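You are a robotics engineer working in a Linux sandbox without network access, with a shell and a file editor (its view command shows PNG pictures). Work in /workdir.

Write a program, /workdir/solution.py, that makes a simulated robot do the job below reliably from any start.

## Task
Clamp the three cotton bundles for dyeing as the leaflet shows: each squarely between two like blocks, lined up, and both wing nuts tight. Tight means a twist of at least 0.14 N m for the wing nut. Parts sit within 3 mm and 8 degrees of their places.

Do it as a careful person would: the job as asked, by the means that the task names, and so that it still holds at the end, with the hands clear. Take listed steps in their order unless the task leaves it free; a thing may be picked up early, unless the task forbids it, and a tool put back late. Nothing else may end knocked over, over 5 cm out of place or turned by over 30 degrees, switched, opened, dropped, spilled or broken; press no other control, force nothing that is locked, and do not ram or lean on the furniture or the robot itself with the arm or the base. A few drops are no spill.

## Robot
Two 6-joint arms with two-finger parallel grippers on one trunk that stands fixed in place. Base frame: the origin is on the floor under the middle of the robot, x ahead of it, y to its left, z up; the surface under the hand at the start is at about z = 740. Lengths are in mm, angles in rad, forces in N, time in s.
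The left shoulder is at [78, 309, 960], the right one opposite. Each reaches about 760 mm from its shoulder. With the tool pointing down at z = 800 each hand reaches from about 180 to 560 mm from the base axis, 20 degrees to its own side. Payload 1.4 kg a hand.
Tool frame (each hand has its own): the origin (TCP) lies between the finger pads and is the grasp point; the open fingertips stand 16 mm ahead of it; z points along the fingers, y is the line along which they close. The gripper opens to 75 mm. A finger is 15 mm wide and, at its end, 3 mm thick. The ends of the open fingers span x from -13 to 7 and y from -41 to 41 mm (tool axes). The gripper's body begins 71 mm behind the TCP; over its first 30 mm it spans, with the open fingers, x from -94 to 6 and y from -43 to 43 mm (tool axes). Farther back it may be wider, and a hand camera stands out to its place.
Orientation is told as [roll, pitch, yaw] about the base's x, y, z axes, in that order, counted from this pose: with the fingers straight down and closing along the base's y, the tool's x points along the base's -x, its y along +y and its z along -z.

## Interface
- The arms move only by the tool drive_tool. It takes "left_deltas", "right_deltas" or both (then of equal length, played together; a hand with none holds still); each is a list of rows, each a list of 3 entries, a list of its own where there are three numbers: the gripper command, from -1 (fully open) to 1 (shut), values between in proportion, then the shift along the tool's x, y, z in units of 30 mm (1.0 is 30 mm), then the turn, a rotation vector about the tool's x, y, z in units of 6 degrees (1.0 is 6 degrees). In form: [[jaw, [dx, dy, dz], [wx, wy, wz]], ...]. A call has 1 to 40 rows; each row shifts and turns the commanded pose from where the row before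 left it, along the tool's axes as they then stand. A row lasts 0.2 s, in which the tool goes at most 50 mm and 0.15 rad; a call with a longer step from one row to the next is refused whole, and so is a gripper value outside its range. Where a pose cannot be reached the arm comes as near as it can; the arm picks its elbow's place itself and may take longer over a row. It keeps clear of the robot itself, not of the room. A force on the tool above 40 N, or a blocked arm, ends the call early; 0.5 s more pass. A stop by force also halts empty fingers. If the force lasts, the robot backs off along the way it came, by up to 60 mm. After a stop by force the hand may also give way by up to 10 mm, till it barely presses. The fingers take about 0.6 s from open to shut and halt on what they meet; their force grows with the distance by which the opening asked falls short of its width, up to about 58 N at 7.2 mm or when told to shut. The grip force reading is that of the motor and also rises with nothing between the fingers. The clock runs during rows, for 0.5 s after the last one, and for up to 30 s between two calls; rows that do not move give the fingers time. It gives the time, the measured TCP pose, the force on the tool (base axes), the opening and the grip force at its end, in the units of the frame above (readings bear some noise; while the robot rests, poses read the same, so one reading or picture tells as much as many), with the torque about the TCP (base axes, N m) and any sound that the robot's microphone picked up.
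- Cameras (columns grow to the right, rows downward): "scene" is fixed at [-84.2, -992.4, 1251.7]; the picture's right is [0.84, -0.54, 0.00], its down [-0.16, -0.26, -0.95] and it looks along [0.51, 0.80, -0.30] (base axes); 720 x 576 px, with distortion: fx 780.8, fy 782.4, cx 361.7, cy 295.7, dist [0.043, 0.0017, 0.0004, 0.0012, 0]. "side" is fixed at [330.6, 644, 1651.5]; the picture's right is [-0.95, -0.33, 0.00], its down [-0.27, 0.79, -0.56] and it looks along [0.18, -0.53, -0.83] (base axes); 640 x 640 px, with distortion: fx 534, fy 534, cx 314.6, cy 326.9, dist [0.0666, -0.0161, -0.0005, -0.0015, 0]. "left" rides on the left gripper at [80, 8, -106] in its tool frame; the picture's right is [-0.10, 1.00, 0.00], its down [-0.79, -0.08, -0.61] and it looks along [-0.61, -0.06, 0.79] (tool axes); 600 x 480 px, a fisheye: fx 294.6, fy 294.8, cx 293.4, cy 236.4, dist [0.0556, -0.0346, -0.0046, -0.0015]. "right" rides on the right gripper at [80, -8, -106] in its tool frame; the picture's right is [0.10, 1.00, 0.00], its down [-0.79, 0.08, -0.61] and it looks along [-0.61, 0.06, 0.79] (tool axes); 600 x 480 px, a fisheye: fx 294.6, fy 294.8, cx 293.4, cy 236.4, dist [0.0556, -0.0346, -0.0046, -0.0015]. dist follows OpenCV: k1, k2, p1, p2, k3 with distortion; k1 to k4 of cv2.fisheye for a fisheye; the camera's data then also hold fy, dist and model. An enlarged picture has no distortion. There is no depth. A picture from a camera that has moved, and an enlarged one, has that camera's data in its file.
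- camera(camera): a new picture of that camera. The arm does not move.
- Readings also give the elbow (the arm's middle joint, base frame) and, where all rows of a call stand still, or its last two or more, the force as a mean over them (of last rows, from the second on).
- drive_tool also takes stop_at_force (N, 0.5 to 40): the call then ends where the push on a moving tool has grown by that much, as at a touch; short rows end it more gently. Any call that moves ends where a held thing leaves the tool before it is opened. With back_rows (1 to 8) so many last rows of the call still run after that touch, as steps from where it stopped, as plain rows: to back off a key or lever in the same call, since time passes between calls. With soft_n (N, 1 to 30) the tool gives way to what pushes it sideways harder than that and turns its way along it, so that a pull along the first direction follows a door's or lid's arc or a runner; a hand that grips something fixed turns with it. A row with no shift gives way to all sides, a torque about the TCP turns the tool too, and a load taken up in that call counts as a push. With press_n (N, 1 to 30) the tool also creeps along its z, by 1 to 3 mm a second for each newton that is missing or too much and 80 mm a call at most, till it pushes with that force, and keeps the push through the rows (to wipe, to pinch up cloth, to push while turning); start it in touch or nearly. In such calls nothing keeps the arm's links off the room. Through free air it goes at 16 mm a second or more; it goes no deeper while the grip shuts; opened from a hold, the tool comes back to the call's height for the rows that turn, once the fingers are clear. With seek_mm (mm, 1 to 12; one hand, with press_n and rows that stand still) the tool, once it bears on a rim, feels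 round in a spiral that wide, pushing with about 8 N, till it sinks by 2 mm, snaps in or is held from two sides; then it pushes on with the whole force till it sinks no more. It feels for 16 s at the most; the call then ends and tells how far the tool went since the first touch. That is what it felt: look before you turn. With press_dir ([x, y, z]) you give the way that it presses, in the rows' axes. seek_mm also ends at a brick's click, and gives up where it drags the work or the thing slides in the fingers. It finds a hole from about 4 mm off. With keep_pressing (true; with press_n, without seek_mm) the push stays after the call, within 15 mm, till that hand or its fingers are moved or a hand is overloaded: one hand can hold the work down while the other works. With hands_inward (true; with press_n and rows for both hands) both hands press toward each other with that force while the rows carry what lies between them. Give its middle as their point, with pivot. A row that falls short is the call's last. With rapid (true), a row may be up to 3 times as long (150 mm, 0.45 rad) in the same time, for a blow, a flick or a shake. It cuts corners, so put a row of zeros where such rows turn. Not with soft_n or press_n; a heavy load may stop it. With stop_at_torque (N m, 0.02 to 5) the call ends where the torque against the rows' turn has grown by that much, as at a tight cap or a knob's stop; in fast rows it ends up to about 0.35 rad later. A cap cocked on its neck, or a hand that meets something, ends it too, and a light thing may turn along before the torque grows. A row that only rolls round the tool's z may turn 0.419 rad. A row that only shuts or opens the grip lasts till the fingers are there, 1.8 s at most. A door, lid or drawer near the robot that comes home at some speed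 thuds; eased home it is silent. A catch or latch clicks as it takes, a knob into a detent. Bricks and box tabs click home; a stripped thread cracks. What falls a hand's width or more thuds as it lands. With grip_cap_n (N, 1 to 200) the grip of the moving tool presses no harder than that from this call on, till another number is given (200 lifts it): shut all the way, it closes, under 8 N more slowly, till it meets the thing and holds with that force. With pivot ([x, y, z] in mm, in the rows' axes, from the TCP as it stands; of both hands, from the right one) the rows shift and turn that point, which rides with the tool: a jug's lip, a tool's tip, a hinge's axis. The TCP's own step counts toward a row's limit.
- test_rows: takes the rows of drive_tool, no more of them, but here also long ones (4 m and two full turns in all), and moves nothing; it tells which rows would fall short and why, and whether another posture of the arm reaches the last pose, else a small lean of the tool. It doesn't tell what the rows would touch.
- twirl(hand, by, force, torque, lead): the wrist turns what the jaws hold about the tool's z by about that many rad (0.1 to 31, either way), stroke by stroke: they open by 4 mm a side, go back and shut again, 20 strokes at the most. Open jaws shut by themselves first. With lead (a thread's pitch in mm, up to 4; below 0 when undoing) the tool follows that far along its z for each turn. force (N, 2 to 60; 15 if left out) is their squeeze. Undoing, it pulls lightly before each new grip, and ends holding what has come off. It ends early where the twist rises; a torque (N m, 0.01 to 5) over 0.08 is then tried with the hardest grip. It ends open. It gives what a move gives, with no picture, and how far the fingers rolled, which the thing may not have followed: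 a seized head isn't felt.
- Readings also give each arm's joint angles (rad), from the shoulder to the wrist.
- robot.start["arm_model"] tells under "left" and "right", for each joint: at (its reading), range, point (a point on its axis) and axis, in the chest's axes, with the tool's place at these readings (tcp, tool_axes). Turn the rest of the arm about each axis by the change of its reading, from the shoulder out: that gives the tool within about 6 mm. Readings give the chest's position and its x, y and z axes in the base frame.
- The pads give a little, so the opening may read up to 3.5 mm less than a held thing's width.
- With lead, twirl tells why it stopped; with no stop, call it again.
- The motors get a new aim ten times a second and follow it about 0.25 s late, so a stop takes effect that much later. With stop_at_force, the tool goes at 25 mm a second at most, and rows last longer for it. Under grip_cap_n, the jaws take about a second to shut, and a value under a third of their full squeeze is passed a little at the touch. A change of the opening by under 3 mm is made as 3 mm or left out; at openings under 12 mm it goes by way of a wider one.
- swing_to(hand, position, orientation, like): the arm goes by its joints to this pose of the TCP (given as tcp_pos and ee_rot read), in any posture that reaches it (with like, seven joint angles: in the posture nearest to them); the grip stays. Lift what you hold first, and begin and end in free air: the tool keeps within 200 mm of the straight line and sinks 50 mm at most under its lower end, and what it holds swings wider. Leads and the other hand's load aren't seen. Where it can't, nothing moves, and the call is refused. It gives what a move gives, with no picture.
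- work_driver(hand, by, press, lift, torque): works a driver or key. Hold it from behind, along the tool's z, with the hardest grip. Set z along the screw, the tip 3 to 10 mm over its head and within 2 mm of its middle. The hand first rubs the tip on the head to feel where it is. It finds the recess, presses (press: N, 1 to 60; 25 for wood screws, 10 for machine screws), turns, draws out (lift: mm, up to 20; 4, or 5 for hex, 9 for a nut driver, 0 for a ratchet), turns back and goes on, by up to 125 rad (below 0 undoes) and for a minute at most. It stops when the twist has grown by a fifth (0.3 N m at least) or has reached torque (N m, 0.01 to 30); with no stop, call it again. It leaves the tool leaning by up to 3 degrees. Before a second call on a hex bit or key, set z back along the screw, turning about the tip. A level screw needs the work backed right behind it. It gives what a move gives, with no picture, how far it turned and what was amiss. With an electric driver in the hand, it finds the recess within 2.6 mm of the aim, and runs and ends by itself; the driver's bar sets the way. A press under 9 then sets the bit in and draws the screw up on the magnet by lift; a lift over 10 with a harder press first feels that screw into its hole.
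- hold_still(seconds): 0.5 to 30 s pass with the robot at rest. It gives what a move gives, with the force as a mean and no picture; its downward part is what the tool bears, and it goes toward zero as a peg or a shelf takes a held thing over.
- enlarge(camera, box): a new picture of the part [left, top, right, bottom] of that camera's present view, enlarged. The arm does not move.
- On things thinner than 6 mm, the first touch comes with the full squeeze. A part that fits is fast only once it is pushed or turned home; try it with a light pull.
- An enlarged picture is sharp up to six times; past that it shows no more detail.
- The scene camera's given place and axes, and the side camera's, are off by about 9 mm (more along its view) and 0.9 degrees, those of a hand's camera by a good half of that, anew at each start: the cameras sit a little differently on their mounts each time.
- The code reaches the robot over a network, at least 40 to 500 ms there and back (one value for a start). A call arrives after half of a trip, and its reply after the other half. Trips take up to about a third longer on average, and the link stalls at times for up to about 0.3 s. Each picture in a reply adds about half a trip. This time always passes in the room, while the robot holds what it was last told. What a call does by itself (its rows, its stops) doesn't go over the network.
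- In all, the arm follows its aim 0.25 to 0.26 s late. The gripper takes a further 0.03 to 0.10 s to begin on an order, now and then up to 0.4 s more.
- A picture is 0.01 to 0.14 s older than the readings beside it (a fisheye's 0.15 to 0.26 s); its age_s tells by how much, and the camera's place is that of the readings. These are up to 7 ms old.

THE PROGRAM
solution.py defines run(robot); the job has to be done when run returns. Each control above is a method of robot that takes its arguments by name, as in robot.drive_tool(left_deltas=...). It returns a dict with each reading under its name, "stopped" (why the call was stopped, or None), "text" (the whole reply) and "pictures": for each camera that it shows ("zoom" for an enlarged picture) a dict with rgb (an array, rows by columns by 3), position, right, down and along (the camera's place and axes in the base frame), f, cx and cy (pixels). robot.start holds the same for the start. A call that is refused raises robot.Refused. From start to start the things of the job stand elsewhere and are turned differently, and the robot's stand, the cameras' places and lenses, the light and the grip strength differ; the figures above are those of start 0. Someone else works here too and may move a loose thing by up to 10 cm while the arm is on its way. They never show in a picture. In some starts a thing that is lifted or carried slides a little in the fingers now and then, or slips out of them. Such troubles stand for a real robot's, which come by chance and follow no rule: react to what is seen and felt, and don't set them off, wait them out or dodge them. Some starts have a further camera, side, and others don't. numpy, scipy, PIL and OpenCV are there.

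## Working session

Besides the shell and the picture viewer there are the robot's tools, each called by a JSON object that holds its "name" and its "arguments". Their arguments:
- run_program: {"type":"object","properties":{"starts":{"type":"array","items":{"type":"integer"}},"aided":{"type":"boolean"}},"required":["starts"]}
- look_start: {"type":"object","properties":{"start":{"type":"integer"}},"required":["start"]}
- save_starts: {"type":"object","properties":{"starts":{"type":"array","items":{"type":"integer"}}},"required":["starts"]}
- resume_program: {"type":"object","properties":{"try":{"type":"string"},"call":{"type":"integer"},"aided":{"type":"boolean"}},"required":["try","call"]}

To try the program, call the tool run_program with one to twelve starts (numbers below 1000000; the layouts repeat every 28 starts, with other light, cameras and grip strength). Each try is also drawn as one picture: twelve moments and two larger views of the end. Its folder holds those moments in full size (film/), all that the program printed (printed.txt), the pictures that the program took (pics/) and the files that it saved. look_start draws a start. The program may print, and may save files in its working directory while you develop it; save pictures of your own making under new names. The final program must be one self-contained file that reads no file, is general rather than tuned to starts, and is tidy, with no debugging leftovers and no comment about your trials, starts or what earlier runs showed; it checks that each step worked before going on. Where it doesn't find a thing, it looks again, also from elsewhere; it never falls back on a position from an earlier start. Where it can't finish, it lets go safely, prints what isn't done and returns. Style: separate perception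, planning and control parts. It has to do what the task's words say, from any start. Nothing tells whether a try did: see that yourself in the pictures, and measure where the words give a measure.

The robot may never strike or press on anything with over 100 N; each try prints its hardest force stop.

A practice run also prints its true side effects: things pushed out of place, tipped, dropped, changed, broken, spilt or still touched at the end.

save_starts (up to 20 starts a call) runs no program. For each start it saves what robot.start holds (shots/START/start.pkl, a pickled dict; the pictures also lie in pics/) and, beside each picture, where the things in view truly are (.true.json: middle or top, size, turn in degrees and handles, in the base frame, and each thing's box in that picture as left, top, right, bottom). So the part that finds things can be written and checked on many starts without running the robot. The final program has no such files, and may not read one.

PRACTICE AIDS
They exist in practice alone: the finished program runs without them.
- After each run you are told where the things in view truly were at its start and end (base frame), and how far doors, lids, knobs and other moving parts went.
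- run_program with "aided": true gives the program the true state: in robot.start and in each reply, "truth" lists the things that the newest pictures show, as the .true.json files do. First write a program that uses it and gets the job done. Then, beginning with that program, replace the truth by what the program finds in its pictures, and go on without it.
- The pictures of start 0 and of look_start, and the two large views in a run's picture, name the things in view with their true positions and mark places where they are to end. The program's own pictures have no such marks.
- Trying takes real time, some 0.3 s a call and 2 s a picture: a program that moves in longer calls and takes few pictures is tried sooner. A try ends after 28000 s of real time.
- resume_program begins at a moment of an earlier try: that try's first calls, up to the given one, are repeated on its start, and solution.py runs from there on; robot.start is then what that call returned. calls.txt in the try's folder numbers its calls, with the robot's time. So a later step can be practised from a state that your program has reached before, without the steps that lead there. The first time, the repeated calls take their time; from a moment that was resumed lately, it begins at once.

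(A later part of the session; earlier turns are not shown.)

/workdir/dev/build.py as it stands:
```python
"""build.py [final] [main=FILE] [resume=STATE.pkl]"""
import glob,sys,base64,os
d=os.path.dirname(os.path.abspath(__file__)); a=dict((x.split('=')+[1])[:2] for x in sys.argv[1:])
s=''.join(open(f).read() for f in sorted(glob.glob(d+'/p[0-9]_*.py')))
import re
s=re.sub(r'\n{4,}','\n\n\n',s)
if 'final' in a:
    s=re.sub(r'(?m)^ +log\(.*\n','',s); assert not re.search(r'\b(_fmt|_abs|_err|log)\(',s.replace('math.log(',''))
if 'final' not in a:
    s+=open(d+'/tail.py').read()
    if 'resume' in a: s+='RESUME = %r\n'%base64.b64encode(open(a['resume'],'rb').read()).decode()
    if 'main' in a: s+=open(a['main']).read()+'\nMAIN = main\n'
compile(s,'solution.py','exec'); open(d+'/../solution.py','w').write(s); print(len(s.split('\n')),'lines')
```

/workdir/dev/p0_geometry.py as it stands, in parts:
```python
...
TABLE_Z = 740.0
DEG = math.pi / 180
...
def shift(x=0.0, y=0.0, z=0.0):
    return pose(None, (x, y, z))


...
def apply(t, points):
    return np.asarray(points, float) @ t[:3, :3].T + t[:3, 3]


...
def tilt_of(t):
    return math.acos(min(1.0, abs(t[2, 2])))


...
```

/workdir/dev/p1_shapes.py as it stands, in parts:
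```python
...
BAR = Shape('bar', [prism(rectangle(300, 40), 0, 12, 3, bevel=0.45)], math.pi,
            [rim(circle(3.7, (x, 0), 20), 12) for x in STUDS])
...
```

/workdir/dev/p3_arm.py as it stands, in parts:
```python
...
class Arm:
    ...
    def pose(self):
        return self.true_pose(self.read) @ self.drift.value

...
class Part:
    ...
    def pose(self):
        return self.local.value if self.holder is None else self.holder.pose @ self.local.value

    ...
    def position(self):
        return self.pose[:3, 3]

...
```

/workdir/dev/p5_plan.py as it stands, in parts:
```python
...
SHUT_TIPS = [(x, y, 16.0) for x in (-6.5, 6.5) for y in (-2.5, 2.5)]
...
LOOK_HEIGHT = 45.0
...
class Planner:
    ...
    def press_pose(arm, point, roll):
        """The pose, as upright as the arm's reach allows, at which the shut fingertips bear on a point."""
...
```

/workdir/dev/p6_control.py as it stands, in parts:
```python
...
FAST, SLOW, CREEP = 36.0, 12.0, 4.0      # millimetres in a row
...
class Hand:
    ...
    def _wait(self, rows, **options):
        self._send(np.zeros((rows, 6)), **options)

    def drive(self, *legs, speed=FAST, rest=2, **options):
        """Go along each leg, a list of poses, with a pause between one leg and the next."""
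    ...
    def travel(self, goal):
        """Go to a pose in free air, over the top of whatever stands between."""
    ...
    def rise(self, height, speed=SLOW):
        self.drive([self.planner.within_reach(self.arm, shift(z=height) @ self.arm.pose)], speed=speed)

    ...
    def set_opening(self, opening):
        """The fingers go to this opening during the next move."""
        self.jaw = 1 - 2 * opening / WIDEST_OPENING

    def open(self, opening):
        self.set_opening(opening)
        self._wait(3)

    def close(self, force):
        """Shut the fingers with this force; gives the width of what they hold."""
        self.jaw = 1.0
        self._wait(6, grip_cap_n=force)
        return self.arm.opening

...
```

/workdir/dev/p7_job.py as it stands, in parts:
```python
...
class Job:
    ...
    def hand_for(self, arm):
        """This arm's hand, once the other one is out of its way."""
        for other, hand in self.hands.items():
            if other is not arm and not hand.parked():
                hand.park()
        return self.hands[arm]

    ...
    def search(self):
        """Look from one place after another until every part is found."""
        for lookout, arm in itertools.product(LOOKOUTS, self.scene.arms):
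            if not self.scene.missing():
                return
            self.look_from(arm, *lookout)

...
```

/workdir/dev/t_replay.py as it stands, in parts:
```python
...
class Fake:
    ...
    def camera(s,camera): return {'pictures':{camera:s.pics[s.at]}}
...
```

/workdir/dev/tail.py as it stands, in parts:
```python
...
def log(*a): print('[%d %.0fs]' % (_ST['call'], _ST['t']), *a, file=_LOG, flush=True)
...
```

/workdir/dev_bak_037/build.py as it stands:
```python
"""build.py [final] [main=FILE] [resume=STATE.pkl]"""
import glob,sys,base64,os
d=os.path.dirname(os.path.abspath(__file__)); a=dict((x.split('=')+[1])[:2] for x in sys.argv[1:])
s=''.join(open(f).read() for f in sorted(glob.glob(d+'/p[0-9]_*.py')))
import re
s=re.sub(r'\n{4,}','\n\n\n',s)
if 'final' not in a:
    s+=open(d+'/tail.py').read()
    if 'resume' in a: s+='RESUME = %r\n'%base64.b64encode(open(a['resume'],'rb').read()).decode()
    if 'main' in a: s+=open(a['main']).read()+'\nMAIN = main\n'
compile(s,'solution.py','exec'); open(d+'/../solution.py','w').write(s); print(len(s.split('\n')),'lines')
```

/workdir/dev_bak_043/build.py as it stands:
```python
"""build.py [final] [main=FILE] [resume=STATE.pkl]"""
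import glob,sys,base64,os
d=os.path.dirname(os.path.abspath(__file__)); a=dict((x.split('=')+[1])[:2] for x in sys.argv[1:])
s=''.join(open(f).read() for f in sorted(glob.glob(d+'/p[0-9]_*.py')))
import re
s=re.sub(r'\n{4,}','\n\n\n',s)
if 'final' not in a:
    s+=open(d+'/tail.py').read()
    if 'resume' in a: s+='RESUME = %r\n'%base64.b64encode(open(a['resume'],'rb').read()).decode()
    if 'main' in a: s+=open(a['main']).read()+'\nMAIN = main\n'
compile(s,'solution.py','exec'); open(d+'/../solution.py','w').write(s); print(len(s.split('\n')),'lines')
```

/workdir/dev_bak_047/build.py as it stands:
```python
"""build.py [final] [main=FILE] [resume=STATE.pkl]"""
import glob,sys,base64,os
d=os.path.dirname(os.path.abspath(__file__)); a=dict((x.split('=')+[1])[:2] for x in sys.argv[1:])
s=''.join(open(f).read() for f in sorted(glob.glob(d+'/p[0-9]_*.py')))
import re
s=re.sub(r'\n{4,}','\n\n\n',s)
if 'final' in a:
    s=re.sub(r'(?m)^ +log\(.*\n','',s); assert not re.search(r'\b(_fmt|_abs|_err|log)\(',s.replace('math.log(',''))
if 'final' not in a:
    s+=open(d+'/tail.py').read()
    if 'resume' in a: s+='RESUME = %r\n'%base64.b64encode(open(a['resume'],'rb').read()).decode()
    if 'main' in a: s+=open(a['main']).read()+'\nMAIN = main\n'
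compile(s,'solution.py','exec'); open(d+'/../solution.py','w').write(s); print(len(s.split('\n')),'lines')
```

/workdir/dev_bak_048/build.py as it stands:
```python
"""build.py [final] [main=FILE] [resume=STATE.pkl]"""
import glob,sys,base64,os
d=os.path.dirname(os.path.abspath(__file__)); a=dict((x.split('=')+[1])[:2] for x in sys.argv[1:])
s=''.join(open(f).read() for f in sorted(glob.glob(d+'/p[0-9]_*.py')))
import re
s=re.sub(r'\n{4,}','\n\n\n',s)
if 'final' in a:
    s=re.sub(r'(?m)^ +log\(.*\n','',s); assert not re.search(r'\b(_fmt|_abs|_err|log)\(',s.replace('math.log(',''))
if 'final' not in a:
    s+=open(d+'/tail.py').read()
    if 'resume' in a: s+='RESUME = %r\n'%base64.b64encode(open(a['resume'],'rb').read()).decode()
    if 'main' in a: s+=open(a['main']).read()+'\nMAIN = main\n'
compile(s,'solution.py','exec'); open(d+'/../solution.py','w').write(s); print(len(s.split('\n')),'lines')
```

```bash
cd /workdir/dev && cat lg.sh; bash lg.sh 052_start112 168 206 . 170 | grep -v "drive_tool" | head -70
```

```text
#!/bin/bash
# lg.sh RUN [from] [to] : short log
f=$(ls -d /workdir/runs/$1* | head -1)/log.txt
awk -v a=${2:-0} -v b=${3:-99999} '/^\[/{n=substr($1,2)+0} n>=a&&n<=b' $f | grep -E "${4:-CHECKPOINT|TROUBLE|> |line_up|down|sits|FAIL|REFUSED|Error|stop|reach}" | cut -c1-${5:-170}
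[170 304s]   measure #304 base 10 OK sup 0.92 shown 0.29 d 164 (0.9 -0.4 0.5|-0.0 0.3 0.0) err [-8.8  2.2  0.9] -0.3
[170 304s]   measure #305 square 1 OK sup 0.96 shown 0.46 d 153 (-0.6 0.1 -0.2|-0.0 -0.1 -0.1) onbase est (-0.4 0.6 12.0 yaw -0.2 tilt 0.2) true (-1.0 0.1 12.0 yaw 179.0 
[170 304s]   measure #306 bar 9 OK sup 0.95 shown 0.40 d 425 (-0.4 -0.7 0.2|-0.0 0.2 0.1) err [-8.9  3.6 -1. ] -0.7
[170 304s]   measure #307 bundle 6 OK sup 0.86 shown 0.90 d 351 (-0.5 0.3 0.9|0.4 0.1 0.2) err [-8.6  2.7  0.5] 0.5
[171 304s]   measure #308 bundle 8 OK sup 0.81 shown 1.00 d 162 (0.3 -0.2 -0.3|1.0 -0.1 -0.4) onbase est (-75.8 -0.2 28.0 yaw 89.9 tilt 0.3) true (-75.7 0.5 28.0 yaw -91.
[171 304s]   sits bundle on the round block (-0.2 -0.2 -0.0|0.3 -0.0 -0.1)
[171 304s] CHECKPOINT fill bundle on the square block
[171 304s] > bring bundle6  
[171 304s] > take bundle6 left
[173 314s]   measure #309 bundle 6 OK sup 0.93 shown 1.00 d 143 (0.7 -2.5 1.6|-0.5 0.9 -0.6) err [-7.8  1.5  0.6] -0.0
[173 314s]   measure #310 bar 9 OK sup 0.92 shown 0.89 d 294 (-0.7 -0.5 -0.1|-0.1 -0.0 0.0) err [-8.9  3.6 -1. ] -0.7
[173 314s]   measure #311 bundle 7 OK sup 0.82 shown 1.00 d 208 (-0.6 0.8 0.2|0.0 0.2 0.6) err [-9.1  3.   0. ] 0.0
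[173 314s]   measure #312 triangle 5 OK sup 0.72 shown 0.74 d 447 (1.2 0.1 -0.7|-0.2 0.2 0.4) err [-10.5   3.   -0.4] 0.7
[176 322s] > set_down bundle6 
[178 329s]   measure #313 triangle 5 OK sup 0.85 shown 1.00 d 327 (-2.1 0.0 -1.4|-0.3 0.2 0.2) err [-10.5   3.   -0.5] 0.7
[179 329s]   measure #314 bundle 6 FAIL sup 0.67 shown 0.72 d 125 (2.3 -2.5 0.5|-0.5 -0.5 -0.4) 
[180 329s]   measure #315 bundle 6 FAIL sup 0.55 shown 0.71 d 126 (2.2 -2.0 -1.6|-0.3 3.4 0.3) 
[180 329s] TROUBLE in set_down the bundle is not seen in the hand
[180 329s] TROUBLE in bring the bundle is not seen in the hand
[180 329s] TROUBLE in fill the bundle is not seen in the hand
[180 329s] > recover
[180 329s] > set_down bundle6 
[182 337s]   measure #316 bar 9 OK sup 0.89 shown 0.49 d 294 (-0.1 -0.2 -0.4|0.3 -0.0 0.2) err [-9.   3.8 -1. ] -0.7
[182 337s]   measure #317 bundle 7 OK sup 0.88 shown 0.90 d 207 (0.1 1.2 0.6|-0.1 0.1 0.3) err [-9.3  3.1  0. ] 0.1
[182 337s]   measure #318 triangle 5 OK sup 0.76 shown 0.61 d 447 (0.6 0.1 -0.7|-0.0 0.0 0.3) err [-10.7   3.1  -0.5] 0.7
[183 337s]   measure #319 bundle 6 FAIL sup 0.60 shown 0.69 d 124 (0.8 -1.6 1.0|-0.1 0.4 0.6) 
[184 337s]   measure #320 bundle 6 FAIL sup 0.48 shown 0.69 d 125 (1.7 -1.2 0.2|0.4 -0.0 3.4) 
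[184 337s] TROUBLE in set_down the bundle is not seen in the hand
[184 337s] TROUBLE in recover the bundle is not seen in the hand
[184 337s] > recover
[184 337s] > set_down bundle6 
[186 341s]   measure #321 bar 9 OK sup 0.88 shown 0.50 d 290 (-0.9 -0.0 0.3|0.0 0.0 0.0) err [-9.2  3.8 -1. ] -0.7
[186 341s]   measure #322 bundle 7 OK sup 0.82 shown 0.92 d 205 (-0.3 0.3 0.4|0.2 0.2 0.2) err [-9.5  3.   0. ] 0.1
[186 341s]   measure #323 triangle 5 OK sup 0.82 shown 0.56 d 447 (-1.1 -0.2 -0.3|0.1 0.1 -0.3) err [-10.8   3.   -0.5] 0.7
[187 341s]   measure #324 bundle 6 FAIL sup 0.56 shown 0.72 d 127 (3.6 -2.7 0.3|-0.4 -0.7 -2.0) 
[188 341s]   measure #325 bundle 6 OK sup 0.73 shown 0.71 d 125 (1.1 -2.2 -3.1|-0.6 7.8 0.4) onbase est (-300.0 -39.8 41.0 yaw -95.6 tilt 7.4) true (-301.4 -39.4 44.0 yaw
[192 350s] CHECKPOINT fill bundle on the square block
[192 350s] > bring bundle6  
[192 350s] > take bundle6 left
[194 354s]   measure #326 bundle 6 OK sup 0.93 shown 1.00 d 142 (-0.2 -1.8 1.4|-0.1 0.8 -0.6) err [-8.8  2.8  0.1] -0.0
[194 354s]   measure #327 bar 9 OK sup 0.91 shown 0.90 d 291 (-0.5 0.3 0.2|-0.3 0.0 0.1) err [-9.4  4.2 -1. ] -0.7
[194 354s]   measure #328 bundle 7 OK sup 0.88 shown 1.00 d 206 (-0.5 -0.1 -0.1|-0.0 0.2 -0.1) err [-9.6  3.4  0. ] 0.1
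[194 354s]   measure #329 triangle 5 OK sup 0.80 shown 0.62 d 446 (0.7 0.0 -0.5|-0.1 0.1 0.5) err [-10.9   3.3  -0.5] 0.7
[197 363s] > set_down bundle6 
[199 369s]   measure #330 triangle 5 OK sup 0.85 shown 1.00 d 327 (-2.3 -0.9 -1.0|-0.4 0.3 0.1) err [-10.8   3.4  -0.5] 0.7
[200 369s]   measure #331 bundle 6 FAIL sup 0.67 shown 0.75 d 126 (1.1 -1.6 -0.5|-0.1 -0.4 -0.2) 
[201 369s]   measure #332 bundle 6 FAIL sup 0.56 shown 0.74 d 126 (0.1 -1.7 -2.3|0.5 4.5 -1.5) 
[201 369s] TROUBLE in set_down the bundle is not seen in the hand
[201 369s] TROUBLE in bring the bundle is not seen in the hand
[201 369s] TROUBLE in fill the bundle is not seen in the hand
[201 369s] > recover
[201 369s] > set_down bundle6 
[203 378s]   measure #333 bar 9 OK sup 0.89 shown 0.49 d 293 (-0.2 -0.8 0.4|0.3 -0.0 0.3) err [-9.4  4.2 -1. ] -0.7
[203 378s]   measure #334 bundle 7 OK sup 0.84 shown 0.92 d 208 (-0.2 0.8 0.2|0.0 0.1 0.2) err [-9.6  3.3  0. ] 0.1
[203 378s]   measure #335 triangle 5 OK sup 0.78 shown 0.53 d 447 (0.5 0.0 -0.1|-0.1 -0.0 0.2) err [-10.9   3.4  -0.5] 0.7
[204 378s]   measure #336 bundle 6 OK sup 0.82 shown 0.74 d 125 (-0.8 -1.4 -3.4|0.1 5.0 0.1) onbase est (-298.8 -36.7 40.9 yaw -97.1 tilt 4.4) true (-300.9 -35.5 40.0 yaw
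```

```bash
cd /workdir/dev && bash lg.sh 052_start115 283 362 "bar|TROUBLE|CHECK|>" 170 | head -70; bash lg.sh 052_start120 275 300 "bar|TROUBLE|CHECK|>" 170 | head -30
```

```text
[292 497s]   measure #467 bar 9 FAIL sup 0.03 shown 0.70 d 248 (-55.9 -4.1 0.0|-0.0 0.3 -20.3) 
[292 497s] TROUBLE in draw_in the bar is not where it was
[292 497s] TROUBLE in bring the bar is not where it was
[292 497s] TROUBLE in fill the bar is not where it was
[292 497s] > recover
[296 509s]   adopt #481 bar 9 OK sup 0.97 shown 1.00 d 496 (2.6 -5.7 0.5|-1.5 0.2 -0.3) err [-8.4  2.8 -0. ] -0.2
[296 509s] CHECKPOINT fill bar
[296 509s] > bring bar9  
[296 509s] CHECKPOINT draw_in bar9  
[298 519s]   measure #482 bar 9 OK sup 0.98 shown 0.76 d 194 (0.2 -3.0 -0.5|0.3 0.2 -0.1) err [-6.1  2.  -0. ] -0.3
[307 542s]   measure #483 bar 9 FAIL sup 0.03 shown 0.74 d 223 (2.4 40.0 1.3|0.2 0.5 -6.6) 
[307 542s] TROUBLE in draw_in the bar is not where it was
[307 542s] TROUBLE in bring the bar is not where it was
[307 542s] TROUBLE in fill the bar is not where it was
[307 542s] > recover
[311 555s]   adopt #495 bar 9 OK sup 0.97 shown 1.00 d 487 (3.5 -5.9 0.3|-1.3 0.2 -0.3) err [-8.   2.3 -0. ] -0.2
[311 555s] CHECKPOINT fill bar
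[311 555s] > bring bar9  
[311 555s] CHECKPOINT draw_in bar9  
[313 565s]   measure #496 bar 9 OK sup 0.98 shown 0.77 d 194 (0.2 -2.9 -0.1|0.4 0.4 0.0) err [-5.8  1.7 -0. ] -0.2
[322 586s]   measure #497 bar 9 FAIL sup 0.04 shown 0.65 d 216 (-13.6 33.9 0.6|0.1 0.3 -7.5) 
[322 586s] TROUBLE in draw_in the bar is not where it was
[322 586s] TROUBLE in bring the bar is not where it was
[322 586s] TROUBLE in fill the bar is not where it was
[322 586s] > recover
[324 590s]   adopt #504 bar 9 FAIL sup 0.97 shown 0.48 d 255 (-15.3 -0.8 1.6|-0.8 0.0 -0.0) 
[326 600s]   adopt #512 bar 9 OK sup 0.97 shown 1.00 d 483 (3.0 -5.7 0.2|-1.3 0.2 -0.2) err [-8.4  3.  -0. ] -0.4
[326 600s] CHECKPOINT fill bar
[326 600s] > bring bar9  
[326 600s] CHECKPOINT draw_in bar9  
[328 610s]   measure #513 bar 9 OK sup 0.98 shown 0.76 d 194 (0.6 -2.8 0.0|0.3 0.4 -0.1) err [-6.2  2.7 -0. ] -0.5
[337 630s]   measure #514 bar 9 FAIL sup 0.04 shown 0.74 d 231 (48.4 12.0 5.1|-0.2 -1.7 24.6) 
[337 630s] TROUBLE in draw_in the bar is not where it was
[337 630s] TROUBLE in bring the bar is not where it was
[337 630s] TROUBLE in fill the bar is not where it was
[337 630s] > recover
[339 634s]   adopt #524 bar 9 FAIL sup 0.92 shown 0.56 d 239 (-10.1 0.4 12.2|-5.2 -0.2 1.5) 
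[341 647s]   adopt #539 bar 9 OK sup 0.97 shown 1.00 d 477 (4.7 -6.6 -1.1|-1.1 0.2 -0.2) err [-9.2  3.3 -0. ] -0.6
[346 659s] CHECKPOINT fill bar
[346 659s] > take bar9 left
[349 672s]   measure #542 bar 9 OK sup 0.94 shown 0.64 d 180 (2.9 -3.8 1.0|-0.1 -0.3 0.0) err [-5.6  4.4 -0. ] -0.5
[351 675s]   measure #546 bar 9 OK sup 0.95 shown 0.64 d 183 (-0.3 -0.3 0.1|0.0 -0.0 0.0) err [-6.2  5.2 -0. ] -0.4
[355 682s]   measure #550 bar 9 OK sup 0.98 shown 0.31 d 137 (0.0 0.1 0.3|-0.0 0.0 0.3) onbase est (17.5 -212.4 42.7 yaw -45.7 tilt 0.9) true (18.1 -210.9 40.0 yaw 135.0 
[356 682s] > fit_bar bar9 bar
[359 694s]   measure #552 bar 9 OK sup 0.97 shown 0.39 d 458 (-0.8 -0.8 -2.3|0.5 0.4 -0.2) onbase est (-2.9 -1.2 112.0 yaw 0.1 tilt 0.6) true (-2.8 -0.6 111.0 yaw 180.0 t
[360 694s]   measure #554 bar 9 OK sup 0.89 shown 0.49 d 454 (0.0 0.1 -0.1|0.5 0.1 0.0) onbase est (-2.8 -0.7 111.0 yaw 0.1 tilt 0.7) true (-2.8 -0.6 111.0 yaw 180.0 tilt
[362 700s]   measure #556 bar 9 OK sup 0.96 shown 0.36 d 391 (-0.2 -2.9 -1.3|-0.4 0.2 0.0) onbase est (-2.5 -0.9 110.9 yaw 0.1 tilt 0.6) true (-2.8 -0.6 111.0 yaw 180.0 t
[283 555s]   measure #440 bar 9 FAIL sup 0.13 shown 0.78 d 246 (-13.7 -56.0 -0.6|-0.4 0.8 -15.7) 
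[283 555s] TROUBLE in draw_in the bar is not where it was
[283 555s] TROUBLE in bring the bar is not where it was
[283 555s] TROUBLE in fill the bar is not where it was
[283 555s] > recover
[285 560s]   adopt #453 bar 9 OK sup 0.96 shown 0.94 d 299 (-0.5 -2.9 0.2|-1.5 -0.1 0.0) err [-0.6  0.7 -0. ] -0.4
[285 560s] CHECKPOINT fill bar
[285 560s] > take bar9 right
[287 570s]   measure #454 bar 9 OK sup 0.94 shown 0.70 d 171 (-2.6 -4.7 -0.0|0.4 0.5 -0.5) err [ 2.8 -1.  -0. ] -0.9
[291 578s]   measure #461 bar 9 OK sup 0.91 shown 0.68 d 146 (1.1 0.0 0.8|0.1 0.2 0.4) onbase est (48.3 213.7 45.3 yaw 176.4 tilt 1.3) true (47.0 213.0 42.0 yaw 177.0 til
[292 578s] > fit_bar bar9 bar
[295 590s]   measure #463 bar 9 OK sup 0.92 shown 0.44 d 400 (4.8 0.4 0.6|1.1 0.4 0.2) onbase est (-2.0 -0.1 111.0 yaw -179.8 tilt 2.6) true (-4.0 0.0 111.0 yaw 180.0 til
[296 590s]   measure #465 bar 9 OK sup 0.92 shown 0.58 d 401 (1.1 -0.2 -0.0|0.3 -0.3 0.1) onbase est (-2.2 0.1 110.1 yaw -179.7 tilt 2.2) true (-4.0 1.0 111.0 yaw 180.0 t
[298 596s]   measure #467 bar 9 OK sup 0.94 shown 0.31 d 373 (0.9 0.1 0.5|0.0 0.1 -0.2) onbase est (-3.0 -0.0 110.5 yaw -179.7 tilt 2.1) true (-4.0 1.0 111.0 yaw 180.0 ti
[299 596s]   measure #469 bar 9 OK sup 0.93 shown 0.06 d 374 (0.0 -0.1 -0.3|0.1 -0.1 0.0) onbase est (-3.1 -0.0 110.7 yaw -179.7 tilt 2.1) true (-4.0 1.0 111.0 yaw 180.0 
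```

```bash
cd /workdir/dev && bash lg.sh 052_start115 280 338 "drive_tool|adopt.*OK|draw_in bar" 190 | cut -c1-190 | head -64; sed -n 1,101p p6_control.py
```

```text
[280 461s] CHECKPOINT draw_in bar9  
[281 472s] drive_tool left 28  [681.1, 350.2, 816.0] F [-2.86, 0.39, 0.92] T [-0.01, -0.04, 0.0] w 62.6 0.1 
[283 477s] drive_tool left 6 {'grip_cap_n': 20} [681.4, 349.9, 815.3] F [-0.63, 0.08, -0.11] T [-0.01, -0.01, 0.0] w 0.0 21.5 
[284 479s] drive_tool left 5  [681.1, 350.7, 771.1] F [-0.8, 0.3, 0.3] T [-0.01, -0.01, -0.03] w 0.0 21.7 
[285 481s] drive_tool left 6 {'press_n': 5, 'press_dir': [-6.107005195037053e-05, -0.45538087238587677, 0.8902967243203391]} [686.8, 351.7, 767.1] F [-2.32, -0.5, 4.02] T [-0.02, -0.02, 0.02
[286 489s] drive_tool left 40 {'press_n': 5, 'press_dir': [-0.0027786133472862476, -0.4744975561062905, 0.8802524345646673]} [533.4, 519.9, 756.5] F [-0.5, -6.3, 8.7] T [-0.16, -0.22, -0.11]
[287 490s] drive_tool left 3 {'press_n': 5, 'press_dir': [-0.0027786133472862476, -0.4744975561062905, 0.8802524345646673]} [526.4, 527.4, 757.0] F [2.27, -4.17, 6.04] T [-0.07, -0.03, 0.0] 
[288 492s] drive_tool left 4 {'press_n': 5, 'press_dir': [0.03226892058572217, -0.01772760381243377, 0.9993219945679679]} [517.0, 534.2, 756.6] F [2.78, -3.22, 5.38] T [-0.02, 0.02, 0.03] w 
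[289 494s] drive_tool left 6  [506.3, 535.6, 796.6] F [0.61, 0.33, -1.01] T [-0.01, -0.04, 0.01] w 0.0 21.4 
[290 496s] drive_tool left 6  [502.1, 533.6, 841.9] F [-0.09, 0.02, -0.77] T [-0.05, -0.05, 0.01] w 0.0 21.6 
[291 497s] drive_tool left 3  [501.2, 534.3, 843.1] F [1.35, 0.45, -0.07] T [-0.02, 0.02, -0.02] w 75.1 0.0 
[293 502s] drive_tool left 4  [494.0, 530.6, 879.0] F [3.67, 1.51, 0.39] T [0.03, 0.04, 0.04] w 75.1 0.1 
[295 509s] drive_tool left 21  [381.2, 166.1, 927.6] F [-0.68, 0.9, -0.17] T [-0.03, 0.03, 0.0] w 75.1 0.1 
[296 509s]   adopt #481 bar 9 OK sup 0.97 shown 1.00 d 496 (2.6 -5.7 0.5|-1.5 0.2 -0.3) err [-8.4  2.8 -0. ] -0.2
[296 509s] CHECKPOINT draw_in bar9  
[297 519s] drive_tool left 34  [664.7, 377.5, 815.3] F [-3.5, -0.38, 0.38] T [-0.01, 0.0, -0.01] w 62.9 0.0 
[299 524s] drive_tool left 6 {'grip_cap_n': 20} [664.9, 376.8, 814.7] F [0.58, 0.08, -0.18] T [-0.02, 0.02, 0.01] w 0.0 10.9 
[300 526s] drive_tool left 5  [667.0, 375.1, 771.7] F [-2.8, -1.4, 0.6] T [-0.02, 0.0, -0.01] w 0.0 10.5 
[301 528s] drive_tool left 6 {'press_n': 5, 'press_dir': [0.0036015746372655413, 0.3648274222985189, 0.9310681933130092]} [670.7, 375.5, 767.5] F [-1.3, 0.15, 4.22] T [0.03, 0.05, 0.0] w 0.0
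[302 535s] drive_tool left 35 {'press_n': 5, 'press_dir': [0.0009947105676814437, 0.3795273461803619, 0.9251799846798343]} [545.8, 506.0, 755.1] F [2.36, -4.63, 6.87] T [0.02, -0.04, 0.02] w
[303 537s] drive_tool left 5 {'press_n': 5, 'press_dir': [-0.07240010730653397, 0.04701370272406628, 0.9962670004663285]} [528.5, 521.1, 754.9] F [1.61, -4.2, 5.05] T [0.02, -0.12, 0.06] w 0
[304 539s] drive_tool left 6  [512.7, 524.6, 790.7] F [-0.24, -0.15, -0.63] T [-0.05, -0.06, 0.01] w 0.0 10.8 
[305 541s] drive_tool left 6  [509.3, 522.5, 837.1] F [-1.36, -0.72, -0.39] T [-0.04, -0.06, -0.01] w 0.0 11.0 
[306 542s] drive_tool left 3  [507.7, 523.4, 837.2] F [0.89, 0.32, -0.28] T [-0.03, 0.02, 0.01] w 75.1 0.0 
[308 546s] drive_tool left 4  [497.1, 517.4, 877.0] F [3.34, 1.99, 0.22] T [-0.01, 0.01, 0.02] w 75.1 0.0 
[310 555s] drive_tool left 34  [381.6, 167.1, 927.8] F [-0.35, 0.05, 1.04] T [-0.01, 0.01, 0.02] w 75.1 0.1 
[311 555s]   adopt #495 bar 9 OK sup 0.97 shown 1.00 d 487 (3.5 -5.9 0.3|-1.3 0.2 -0.3) err [-8.   2.3 -0. ] -0.2
[311 555s] CHECKPOINT draw_in bar9  
[312 565s] drive_tool left 34  [651.1, 385.6, 814.3] F [0.8, 0.24, 0.45] T [0.01, 0.02, 0.01] w 63.6 0.2 
[314 570s] drive_tool left 6 {'grip_cap_n': 20} [650.9, 384.8, 812.3] F [1.0, 0.27, -0.16] T [0.02, 0.01, 0.0] w 0.0 0.9 
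[315 572s] drive_tool left 5  [651.5, 386.7, 772.7] F [1.2, 0.5, 0.2] T [-0.01, -0.01, 0.0] w 0.0 1.1 
[316 574s] drive_tool left 6 {'press_n': 5, 'press_dir': [-0.0011863440519735294, 0.3126584297202173, 0.9498648845560501]} [653.8, 386.5, 767.5] F [-3.26, -0.88, 3.76] T [0.04, 0.0, 0.01] w 
[317 580s] drive_tool left 27 {'press_n': 5, 'press_dir': [-0.007078166570843751, 0.31743543637376903, 0.9482534699605327]} [560.4, 480.3, 755.0] F [3.32, -2.85, 5.97] T [-0.02, -0.04, -0.04
[318 581s] drive_tool left 5 {'press_n': 5, 'press_dir': [-0.06641487931130352, 0.05613104225144598, 0.9962120105187603]} [546.5, 490.9, 754.4] F [1.27, -3.46, 6.15] T [-0.03, -0.1, -0.01] w
[319 583s] drive_tool left 6  [529.0, 493.8, 792.1] F [0.98, 0.4, -0.63] T [0.01, -0.01, 0.0] w 0.0 0.9 
[320 585s] drive_tool left 6  [522.1, 490.9, 835.1] F [3.08, 1.17, -0.84] T [-0.03, -0.03, -0.01] w 0.0 1.1 
[321 586s] drive_tool left 3  [521.9, 491.7, 837.1] F [-0.25, -0.31, -0.21] T [-0.03, -0.05, -0.02] w 75.1 0.0 
[323 590s] drive_tool left 4  [509.8, 486.4, 875.9] F [3.7, 1.4, 0.44] T [-0.01, -0.01, -0.04] w 75.1 0.1 
[325 600s] drive_tool left 32  [381.1, 167.2, 927.9] F [1.11, -0.42, 0.19] T [0.04, -0.01, 0.0] w 75.1 0.0 
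[326 600s]   adopt #512 bar 9 OK sup 0.97 shown 1.00 d 483 (3.0 -5.7 0.2|-1.3 0.2 -0.2) err [-8.4  3.  -0. ] -0.4
[326 600s] CHECKPOINT draw_in bar9  
[327 610s] drive_tool left 34  [640.9, 393.4, 813.6] F [-3.03, -0.56, 0.16] T [0.02, 0.02, 0.01] w 62.9 0.0 
[329 616s] drive_tool left 6 {'grip_cap_n': 20} [640.2, 392.8, 811.9] F [-0.4, 0.02, -0.16] T [-0.01, -0.02, 0.0] w 0.0 13.4 
[330 617s] drive_tool left 5  [642.8, 395.7, 770.9] F [-5.9, -1.0, 1.0] T [-0.02, -0.04, 0.03] w 0.0 13.0 
[331 619s] drive_tool left 6 {'press_n': 5, 'press_dir': [-0.00310502334743319, 0.25757653232115996, 0.9662529114198927]} [642.8, 393.9, 767.6] F [-1.0, -0.01, 4.42] T [0.07, 0.01, 0.01] w 0
[332 623s] drive_tool left 19 {'press_n': 5, 'press_dir': [-0.014043416772859226, 0.25879202717173083, 0.965830973368368]} [563.6, 470.4, 755.0] F [2.66, -2.49, 6.12] T [0.07, -0.01, 0.03] w
[333 625s] drive_tool left 4 {'press_n': 5, 'press_dir': [-0.040738486708884566, 0.032827546417877704, 0.9986304260820681]} [558.1, 475.6, 754.8] F [-0.68, -4.25, 5.46] T [0.02, 0.01, 0.02] 
[334 626s] drive_tool left 6  [546.1, 480.7, 793.0] F [-1.95, -1.14, -0.25] T [-0.01, -0.06, 0.03] w 0.0 13.6 
[335 628s] drive_tool left 6  [538.2, 478.5, 837.0] F [-1.7, -0.71, -0.26] T [0.0, 0.01, 0.03] w 0.0 13.1 
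[336 630s] drive_tool left 3  [537.4, 478.1, 835.6] F [1.96, 1.03, 0.14] T [-0.04, 0.02, 0.02] w 75.1 0.1 
[338 634s] drive_tool left 4  [526.3, 474.3, 878.0] F [1.62, 0.53, -0.13] T [0.0, 0.02, -0.02] w 75.1 0.1 


# ======================================================================================
# Control
# ======================================================================================

FAST, SLOW, CREEP = 36.0, 12.0, 4.0      # millimetres in a row
ROW_TURN = 0.13
MOST_ROWS = 40


class Trouble(Exception):
    """A step went wrong, and has to be planned anew."""


def steps_between(start, end, speed):
    """The poses along a straight move, one for each row."""
    twist = twist_between(start, end)
    count = max(1, math.ceil(max(length(twist[:3]) / speed, length(twist[3:]) / ROW_TURN)))
    return [start @ twist_pose(twist * (k + 1) / count) for k in range(count)]


class Hand:
    """Moves an arm's tool to true poses, and works its gripper."""

    def __init__(self, robot, planner, arm):
        self.robot, self.planner, self.arm = robot, planner, arm
        self.jaw = -1.0
        self.reply = robot.start

    def _send(self, twists, **options):
        rows = [[self.jaw, (twist[:3] / 30).tolist(), (twist[3:] / (6 * DEG)).tolist()] for twist in twists]
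        try:
            self.reply = self.robot.drive_tool(**{self.arm.name + '_deltas': rows}, **options)
        except self.robot.Refused as refusal:
            raise Trouble(str(refusal)) from refusal
        self.arm.note(self.reply)

    def _wait(self, rows, **options):
        self._send(np.zeros((rows, 6)), **options)

    def drive(self, *legs, speed=FAST, rest=2, **options):
        """Go along each leg, a list of poses, with a pause between one leg and the next."""
        reads = [self.arm.read]
        for leg in legs:
            for tool in leg:
                reads += steps_between(reads[-1], self.arm.reading_for(tool), speed)
            reads.append(reads[-1])
        reads += reads[-1:] * (rest - 1)
        for first in range(0, len(reads) - 1, MOST_ROWS):
            batch = reads[first:first + MOST_ROWS + 1]
            self._send(map(twist_between, batch, batch[1:]), **options)
            if self.reply['stopped']:
                raise Trouble(self.reply['stopped'])
            if length((self.arm.read - batch[-1])[:3, 3]) > 18:
                raise Trouble('the arm did not get there')

    def _run_up(self, goal):
        """A pose from which the joints come to the goal always the same way, which takes up their play."""
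        sideways = heading(self.arm.polar(goal[:3, 3])[0] + math.pi / 2)
        return pose(rotation((0, 0, 1 * DEG)) @ goal[:3, :3], goal[:3, 3] + 4 * sideways + (0, 0, 6))

    def travel(self, goal):
        """Go to a pose in free air, over the top of whatever stands between."""
        goal = self.planner.within_reach(self.arm, goal)
        run_up = self._run_up(goal)
        step = twist_between(self.arm.pose, goal)
        near = length((goal - self.arm.pose)[:2, 3]) < 12 and length(step[3:]) < 0.2
        route = [] if near else self.planner.route(self.arm, run_up)
        self.drive(*[leg for leg in (route[:1], route[1:], [run_up], [goal]) if leg])

    def rise(self, height, speed=SLOW):
        self.drive([self.planner.within_reach(self.arm, shift(z=height) @ self.arm.pose)], speed=speed)

    def touch_down(self, tool):
        """Come down to a pose, or to where the held part meets the table before that."""
        self.drive([shift(z=7) @ tool], speed=SLOW, rest=1)
        with contextlib.suppress(Trouble):
            self.drive([tool], speed=CREEP / 2, stop_at_force=12)

    def stir(self, tool, width):
        """Circle ever wider about a pose, so that a hole which rests on a stud finds it."""
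        self.drive([shift(*(1 + (width - 1) * share) * heading(6 * math.pi * share)) @ tool
                    for share in np.linspace(0, 1, 34)] + [tool], speed=SLOW)

    def drag(self, tools):
        """Go along the poses while pressing down lightly, make up for the arm's lag, and lift off."""
        def pressing():
            return {'press_n': 5, 'press_dir': (-self.arm.pose[2, :3]).tolist()}

        self.drive([shift(z=3) @ tools[0]], speed=SLOW, rest=1)
        self._wait(6, **pressing())
        for leg in (tools, tools[-1:]):
            sunk = shift(z=(self.arm.pose - leg[0])[2, 3])
            with contextlib.suppress(Trouble):
                self.drive([sunk @ tool for tool in leg], speed=2 * CREEP, **pressing())
        reached = self.arm.pose
        with contextlib.suppress(Trouble):
            self.rise(LOOK_HEIGHT)
        return reached
```

```bash
cd /workdir/runs && python - <<'EOF'
import glob,re
for run in sorted(glob.glob('0[45]*')):
    try: L=open(run+'/log.txt').read().split('\n')
    except: continue
    if int(run[:3])<41: continue
    out=[]
    for i,l in enumerate(L):
        m=re.search(r'CHECKPOINT draw_in (\w+)',l)
        if not m: continue
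        P=[];res='?'
        for k in L[i+1:i+80]:
            if 'CHECKPOINT' in k: res='ok'; break
            if 'TROUBLE' in k: res='FAIL'; break
            q=re.search(r"drive_tool (\w+) \d+ \{'press_n.*?\} \[(.*?)\] F \[(.*?)\]",k)
            if q: P.append((q[1][0],eval(q[2]),eval(q[3])))
        if P: out.append('%s %s %s (%d %d %d)->(%d %d %d) Fz%.0f'%(m[1],P[0][0],res,*P[0][1],*P[-1][1],P[1][2][2] if len(P)>1 else 0))
        else: out.append(m[1]+' '+res+' nopress')
    if out: print(run,' | '.join(out))
EOF
```

```text
043_start42 bar9 l ok (600 -45 766)->(516 -125 766) Fz7
043_start43 bar9 l ok (588 118 765)->(531 157 766) Fz6
043_start45 square4 l ok (628 615 772)->(466 575 772) Fz8 | bar9 l ok (660 343 764)->(541 384 766) Fz7
043_start47 bar9 l ok (638 3 761)->(545 -154 760) Fz6
045_start31 bar9 l FAIL (688 350 767)->(514 540 755) Fz8 | bar9 l FAIL (676 360 767)->(525 527 755) Fz6 | bar9 l ok (662 370 767)->(546 493 768) Fz7
045_start36 bar9 l ok (583 -14 767)->(478 62 768) Fz6
045_start46 bar9 l ok (647 290 777)->(567 223 771) Fz11
045_start48 bar9 r ok (610 53 769)->(489 95 770) Fz7
045_start52 bar9 l ok (672 91 772)->(556 294 768) Fz8
045_start53 bar9 l FAIL (648 165 771)->(551 224 755) Fz7 | bar9 l ok (617 196 770)->(550 260 767) Fz7
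046_start50 bar9 l ok (598 182 768)->(533 185 761) Fz7
046_start55 bar9 r ok (634 -120 769)->(547 -263 767) Fz7
046_start58 bar9 l ok (686 67 774)->(515 106 768) Fz7
046_start66 bar9 l ok (660 232 770)->(545 482 768) Fz8
047_start56 bar9 r FAIL (661 -141 771)->(554 -175 756) Fz6 | bar9 r ok (615 -151 770)->(534 -193 767) Fz6
047_start57 bar9 l ok (585 261 764)->(560 279 765) Fz5
047_start60 bundle8 l ok (703 19 775)->(527 186 773) Fz9
047_start70 bar9 l ok (598 -43 766)->(508 -118 756) Fz6
047_start71 bar9 l ok (588 119 765)->(522 157 767) Fz6
047_start73 square4 l ok (627 615 772)->(467 575 772) Fz6 | bar9 l ok (659 342 764)->(513 484 767) Fz7
047_start75 bar9 l ok (640 1 763)->(548 -158 762) Fz7
047_start94 bar9 l ok (659 232 775)->(554 481 772) Fz8
048_start56 bar9 r ok (658 -141 773)->(542 -158 757) Fz7 | bar9 r ok (606 -142 771)->(514 -168 764) Fz6
048_start57 bar9 l ok (587 263 763)->(536 263 764) Fz4
048_start60 bundle8 l ok (703 20 783)->(536 162 777) Fz9 | bar9 l ok (695 375 767)->(550 375 765) Fz5
048_start66 bar9 l ok (660 231 770)->(547 480 768) Fz9
052_start112 bar9 r ok (663 -140 772)->(542 143 774) Fz4
052_start113 bar9 l ok (589 262 762)->(555 261 764) Fz5
052_start114 bar9 l ok (685 67 776)->(529 147 769) Fz7
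052_start115 bar9 l FAIL (686 351 767)->(517 534 756) Fz9 | bar9 l FAIL (670 375 767)->(528 521 754) Fz7 | bar9 l FAIL (653 386 767)->(546 490 754) Fz6 | bar9 l FAIL (642 393 767)->(558 475 754) Fz6
052_start116 bundle7 l ok (705 19 783)->(540 183 777) Fz9 | bar9 l ok (700 374 774)->(539 377 758) Fz7
052_start120 bar9 r FAIL (584 -12 773)->(452 35 759) Fz6
052_start122 bar9 l ok (661 232 770)->(539 439 768) Fz8
```

```bash
cd /workdir/runs && python - <<'EOF'
import glob,re
for run in sorted(glob.glob('0[45]*')):
    try: L=open(run+'/log.txt').read().split('\n')
    except: continue
    if int(run[:3])<41: continue
    out=[]
    for i,l in enumerate(L):
        m=re.search(r'CHECKPOINT draw_in ([a-z]+)(\d+)',l)
        if not m: continue
        P=[];res='?'
        for k in L[i+1:i+80]:
            if 'CHECKPOINT' in k or 'TROUBLE' in k: break
            q=re.search(r"drive_tool (\w+) \d+ \{'press_n.*?'press_dir': (\[.*?\])\} \[(.*?)\] F \[(.*?)\]",k)
            if q: P.append((q[1][0],eval(q[3]),eval(q[4]),eval(q[2])))
            q=re.search(r"measure #\d+ %s %s (\w+) .*?(\(.*?\))"%(m[1],m[2]),k)
            if q and P and res=='?': res=q[1]+q[2]
        if P:
            import math
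            out.append('%s tilt%+d path(%d %d) %s'%(m[1],math.degrees(math.asin(P[0][3][1])),P[-1][1][0]-P[0][1][0],P[-1][1][1]-P[0][1][1],res))
    if out: print(run,' | '.join(out))
EOF
grep -n "SHUT_TIPS" ../dev/p*.py | head -3; ls 052_start115/state* | tr '\n' ' '
```

```text
043_start42 bar tilt+30 path(-83 -79) OK(18.2 -16.2 -0.1|-0.5 -0.0 -1.9)
043_start43 bar tilt+12 path(-57 39) OK(-12.4 -12.9 -0.4|0.7 0.4 0.4)
043_start45 square tilt+30 path(-161 -40) OK(-1.7 3.5 1.4|2.4 0.5 6.2) | bar tilt-21 path(-119 41) OK(1.5 -11.6 0.3|0.8 -0.1 4.2)
043_start47 bar tilt-33 path(-92 -158) OK(23.5 -15.6 1.6|0.5 -0.2 -2.5)
045_start31 bar tilt+26 path(-173 189) FAIL(-8.7 45.0 0.3|-0.1 0.1 -11.4) | bar tilt+21 path(-150 167) FAIL(1.1 45.7 1.6|0.3 0.7 -12.2) | bar tilt-21 path(-116 122) OK(0.1 -21.8 11.3|-9.5 0.0 3.2)
045_start36 bar tilt-23 path(-105 76) OK(0.5 -13.7 0.6|-0.1 -0.6 0.1)
045_start46 bar tilt+9 path(-79 -66) OK(14.3 -12.1 -0.1|0.9 0.4 -2.8)
045_start48 bar tilt-32 path(-121 42) OK(-6.1 -6.0 0.6|0.3 -0.5 2.0)
045_start52 bar tilt+26 path(-116 202) OK(-14.4 -2.9 0.1|0.8 -0.1 2.3)
045_start53 bar tilt+17 path(-97 58) FAIL(-35.8 -31.9 -1.1|0.1 0.3 -5.8) | bar tilt+9 path(-66 64) OK(-37.5 -10.1 4.3|-2.3 0.1 1.9)
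046_start50 bar tilt+6 path(-64 3) OK(5.1 -40.8 -1.1|1.2 0.8 -0.8)
046_start55 bar tilt+17 path(-86 -143) OK(5.4 -11.4 0.5|0.7 0.6 -4.5)
046_start58 bar tilt-33 path(-170 39) OK(-9.7 -23.7 -0.6|0.4 0.0 -1.7)
046_start66 bar tilt-18 path(-115 249) OK(-16.7 -7.9 1.7|0.4 -0.9 5.5)
047_start56 bar tilt+20 path(-107 -34) FAIL(1.3 -18.7 0.0|-0.1 -0.0 2.4) | bar tilt+11 path(-81 -41) OK(7.0 -15.5 0.7|-0.1 0.4 -1.9)
047_start57 bar tilt+6 path(-25 18) OK(-4.8 -6.4 -0.1|1.0 0.4 1.2)
047_start60 bundle tilt-44 path(-176 166) OK(2.5 2.7 0.3|-0.2 0.1 9.8)
047_start70 bar tilt+30 path(-90 -74) OK(12.1 -31.7 10.8|-5.5 3.7 -2.5)
047_start71 bar tilt+11 path(-65 38) OK(-16.6 -14.7 1.3|0.0 0.2 0.4)
047_start73 square tilt+29 path(-160 -39) OK(6.0 4.4 2.5|0.4 -2.5 5.6) | bar tilt-20 path(-145 141) OK(-2.2 -7.4 0.6|0.9 0.0 5.5)
047_start75 bar tilt+33 path(-92 -160) OK(11.5 3.2 0.5|-0.2 0.1 -4.7)
047_start94 bar tilt+17 path(-104 248) OK(-15.0 -5.0 1.5|0.5 0.4 2.5)
048_start56 bar tilt-21 path(-116 -17) FAIL(7.0 -33.7 -0.7|-1.1 -0.6 13.6) | bar tilt-8 path(-91 -26) OK(12.6 -34.8 0.6|-0.2 -0.0 -0.2)
048_start57 bar tilt-5 path(-50 0) OK(1.2 -14.1 -0.0|0.7 0.1 -2.7)
048_start60 bundle tilt+45 path(-167 142) OK(9.2 0.9 0.2|0.2 -0.4 5.5) | bar tilt-27 path(-145 0) OK(13.5 -18.1 5.2|-1.8 0.4 -7.0)
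048_start66 bar tilt-17 path(-113 248) OK(-14.8 -7.9 0.9|0.3 -0.8 4.7)
052_start112 bar tilt-21 path(-120 283) OK(-17.1 -0.5 -0.3|-0.1 -0.3 3.4)
052_start113 bar tilt-6 path(-33 0) OK(0.6 -11.7 0.2|0.2 -0.3 -0.7)
052_start114 bar tilt+33 path(-155 80) OK(-12.5 -9.1 0.3|-0.7 0.4 0.3)
052_start115 bar tilt-27 path(-169 182) FAIL(-55.9 -4.1 0.0|-0.0 0.3 -20.3) | bar tilt+21 path(-142 145) FAIL(2.4 40.0 1.3|0.2 0.5 -6.6) | bar tilt+18 path(-107 104) FAIL(-13.6 33.9 0.6|0.1 0.3 -7.5) | bar tilt+14 path(-84 81) FAIL(48.4 12.0 5.1|-0.2 -1.7 24.6)
052_start116 bundle tilt+45 path(-164 163) OK(7.3 0.7 0.3|0.4 -0.4 8.2) | bar tilt+26 path(-161 3) OK(78.7 -49.9 -27.0|-0.6 14.3 1.2)
052_start120 bar tilt-14 path(-131 48) FAIL(-13.7 -56.0 -0.6|-0.4 0.8 -15.7)
052_start122 bar tilt-17 path(-121 206) OK(-2.6 -0.9 0.9|0.4 -0.6 6.5)
../dev/p5_plan.py:36:SHUT_TIPS = [(x, y, 16.0) for x in (-6.5, 6.5) for y in (-2.5, 2.5)]
../dev/p5_plan.py:306:            tips = apply(tool, SHUT_TIPS)
../dev/p7_job.py:180:        step = apply(hand.drag(tools), SHUT_TIPS).mean(0) - apply(tools[0], SHUT_TIPS).mean(0)
052_start115/state_0019.pkl 052_start115/state_0027.pkl 052_start115/state_0050.pkl 052_start115/state_0076.pkl 052_start115/state_0096.pkl 052_start115/state_0121.pkl 052_start115/state_0134.pkl 052_start115/state_0154.pkl 052_start115/state_0167.pkl 052_start115/state_0187.pkl 052_start115/state_0218.pkl 052_start115/state_0230.pkl 052_start115/state_0258.pkl 052_start115/state_0280.pkl 052_start115/state_0296.pkl 052_start115/state_0311.pkl 052_start115/state_0326.pkl 052_start115/state_0346.pkl 052_start115/state_0395.pkl 052_start115/state_0430.pkl 052_start115/state_0460.pkl 052_start115/state_0608.pkl 052_start115/state_0754.pkl 
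```

```bash
cd /workdir/dev && cat > m_drag.py <<'EOF'
def main(job):
    px = job.scene.robot
    bar = [p for p in job.scene.parts if p.shape is BAR][0]
    def true():
        T = px.camera(camera='scene').get('truth'); T = T['things'] if isinstance(T, dict) else T
        b = [t for t in T if 'bar' in t['name'].split()]
        if not b:
            T = px.camera(camera='left').get('truth'); T = T['things'] if isinstance(T, dict) else T
            b = [t for t in T if 'bar' in t['name'].split()]
        return np.array(b[0]['centre'][:2], float), b[0]['yaw']
    arm = job.scene.arms[0]; hand = job.hand_for(arm)
    offset = bar.position[:2] - true()[0]
    hand.set_opening(0)
    def drag(step, press, speed, roll):
        p0, y0 = true()
        start = np.r_[p0 + offset, TABLE_Z + 12]
        tools = [job.planner.press_pose(arm, start + np.r_[step, 0] * s, roll * DEG) for s in np.linspace(0, 1, 4)]
        hand.travel(shift(z=LOOK_HEIGHT) @ tools[0]); hand.close(20)
        pressing = lambda: {'press_n': press, 'press_dir': (-arm.pose[2, :3]).tolist()}
        hand.drive([shift(z=3) @ tools[0]], speed=SLOW, rest=1)
        hand._wait(6, **pressing())
        a = apply(arm.pose, SHUT_TIPS).mean(0); f0 = hand.reply['left_force']
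        sunk = shift(z=(arm.pose - tools[0])[2, 3])
        with contextlib.suppress(Trouble):
            hand.drive([sunk @ t for t in tools], speed=speed, **pressing())
        b = apply(arm.pose, SHUT_TIPS).mean(0); f1 = hand.reply['left_force']
        p1, y1 = true()
        with contextlib.suppress(Trouble):
            hand.rise(LOOK_HEIGHT)
        p2, y2 = true()
        print('press', press, 'speed', speed, 'roll', roll, 'tilt %.0f' % (tilt_of(tools[0]) / DEG), 'tips', (b - a), 'bar', p1 - p0, p2 - p0, y2 - y0, 'Fz', f0[2], f1[2])
    for press, speed, roll in VARIANTS:
        drag(np.array([-50., 50]), press, speed, roll)
        back = home - true()[0] if 'home' in dir() else None
        drag(np.array([688., 353]) - true()[0], 12, 6, roll)
VARIANTS = [(5, 8, 90), (12, 8, 90), (20, 8, 90), (5, 3, 90), (12, 3, 90), (12, 8, 0)]
EOF
python build.py main=m_drag.py resume=../runs/052_start115/state_0280.pkl
```

```text
2391 lines
```

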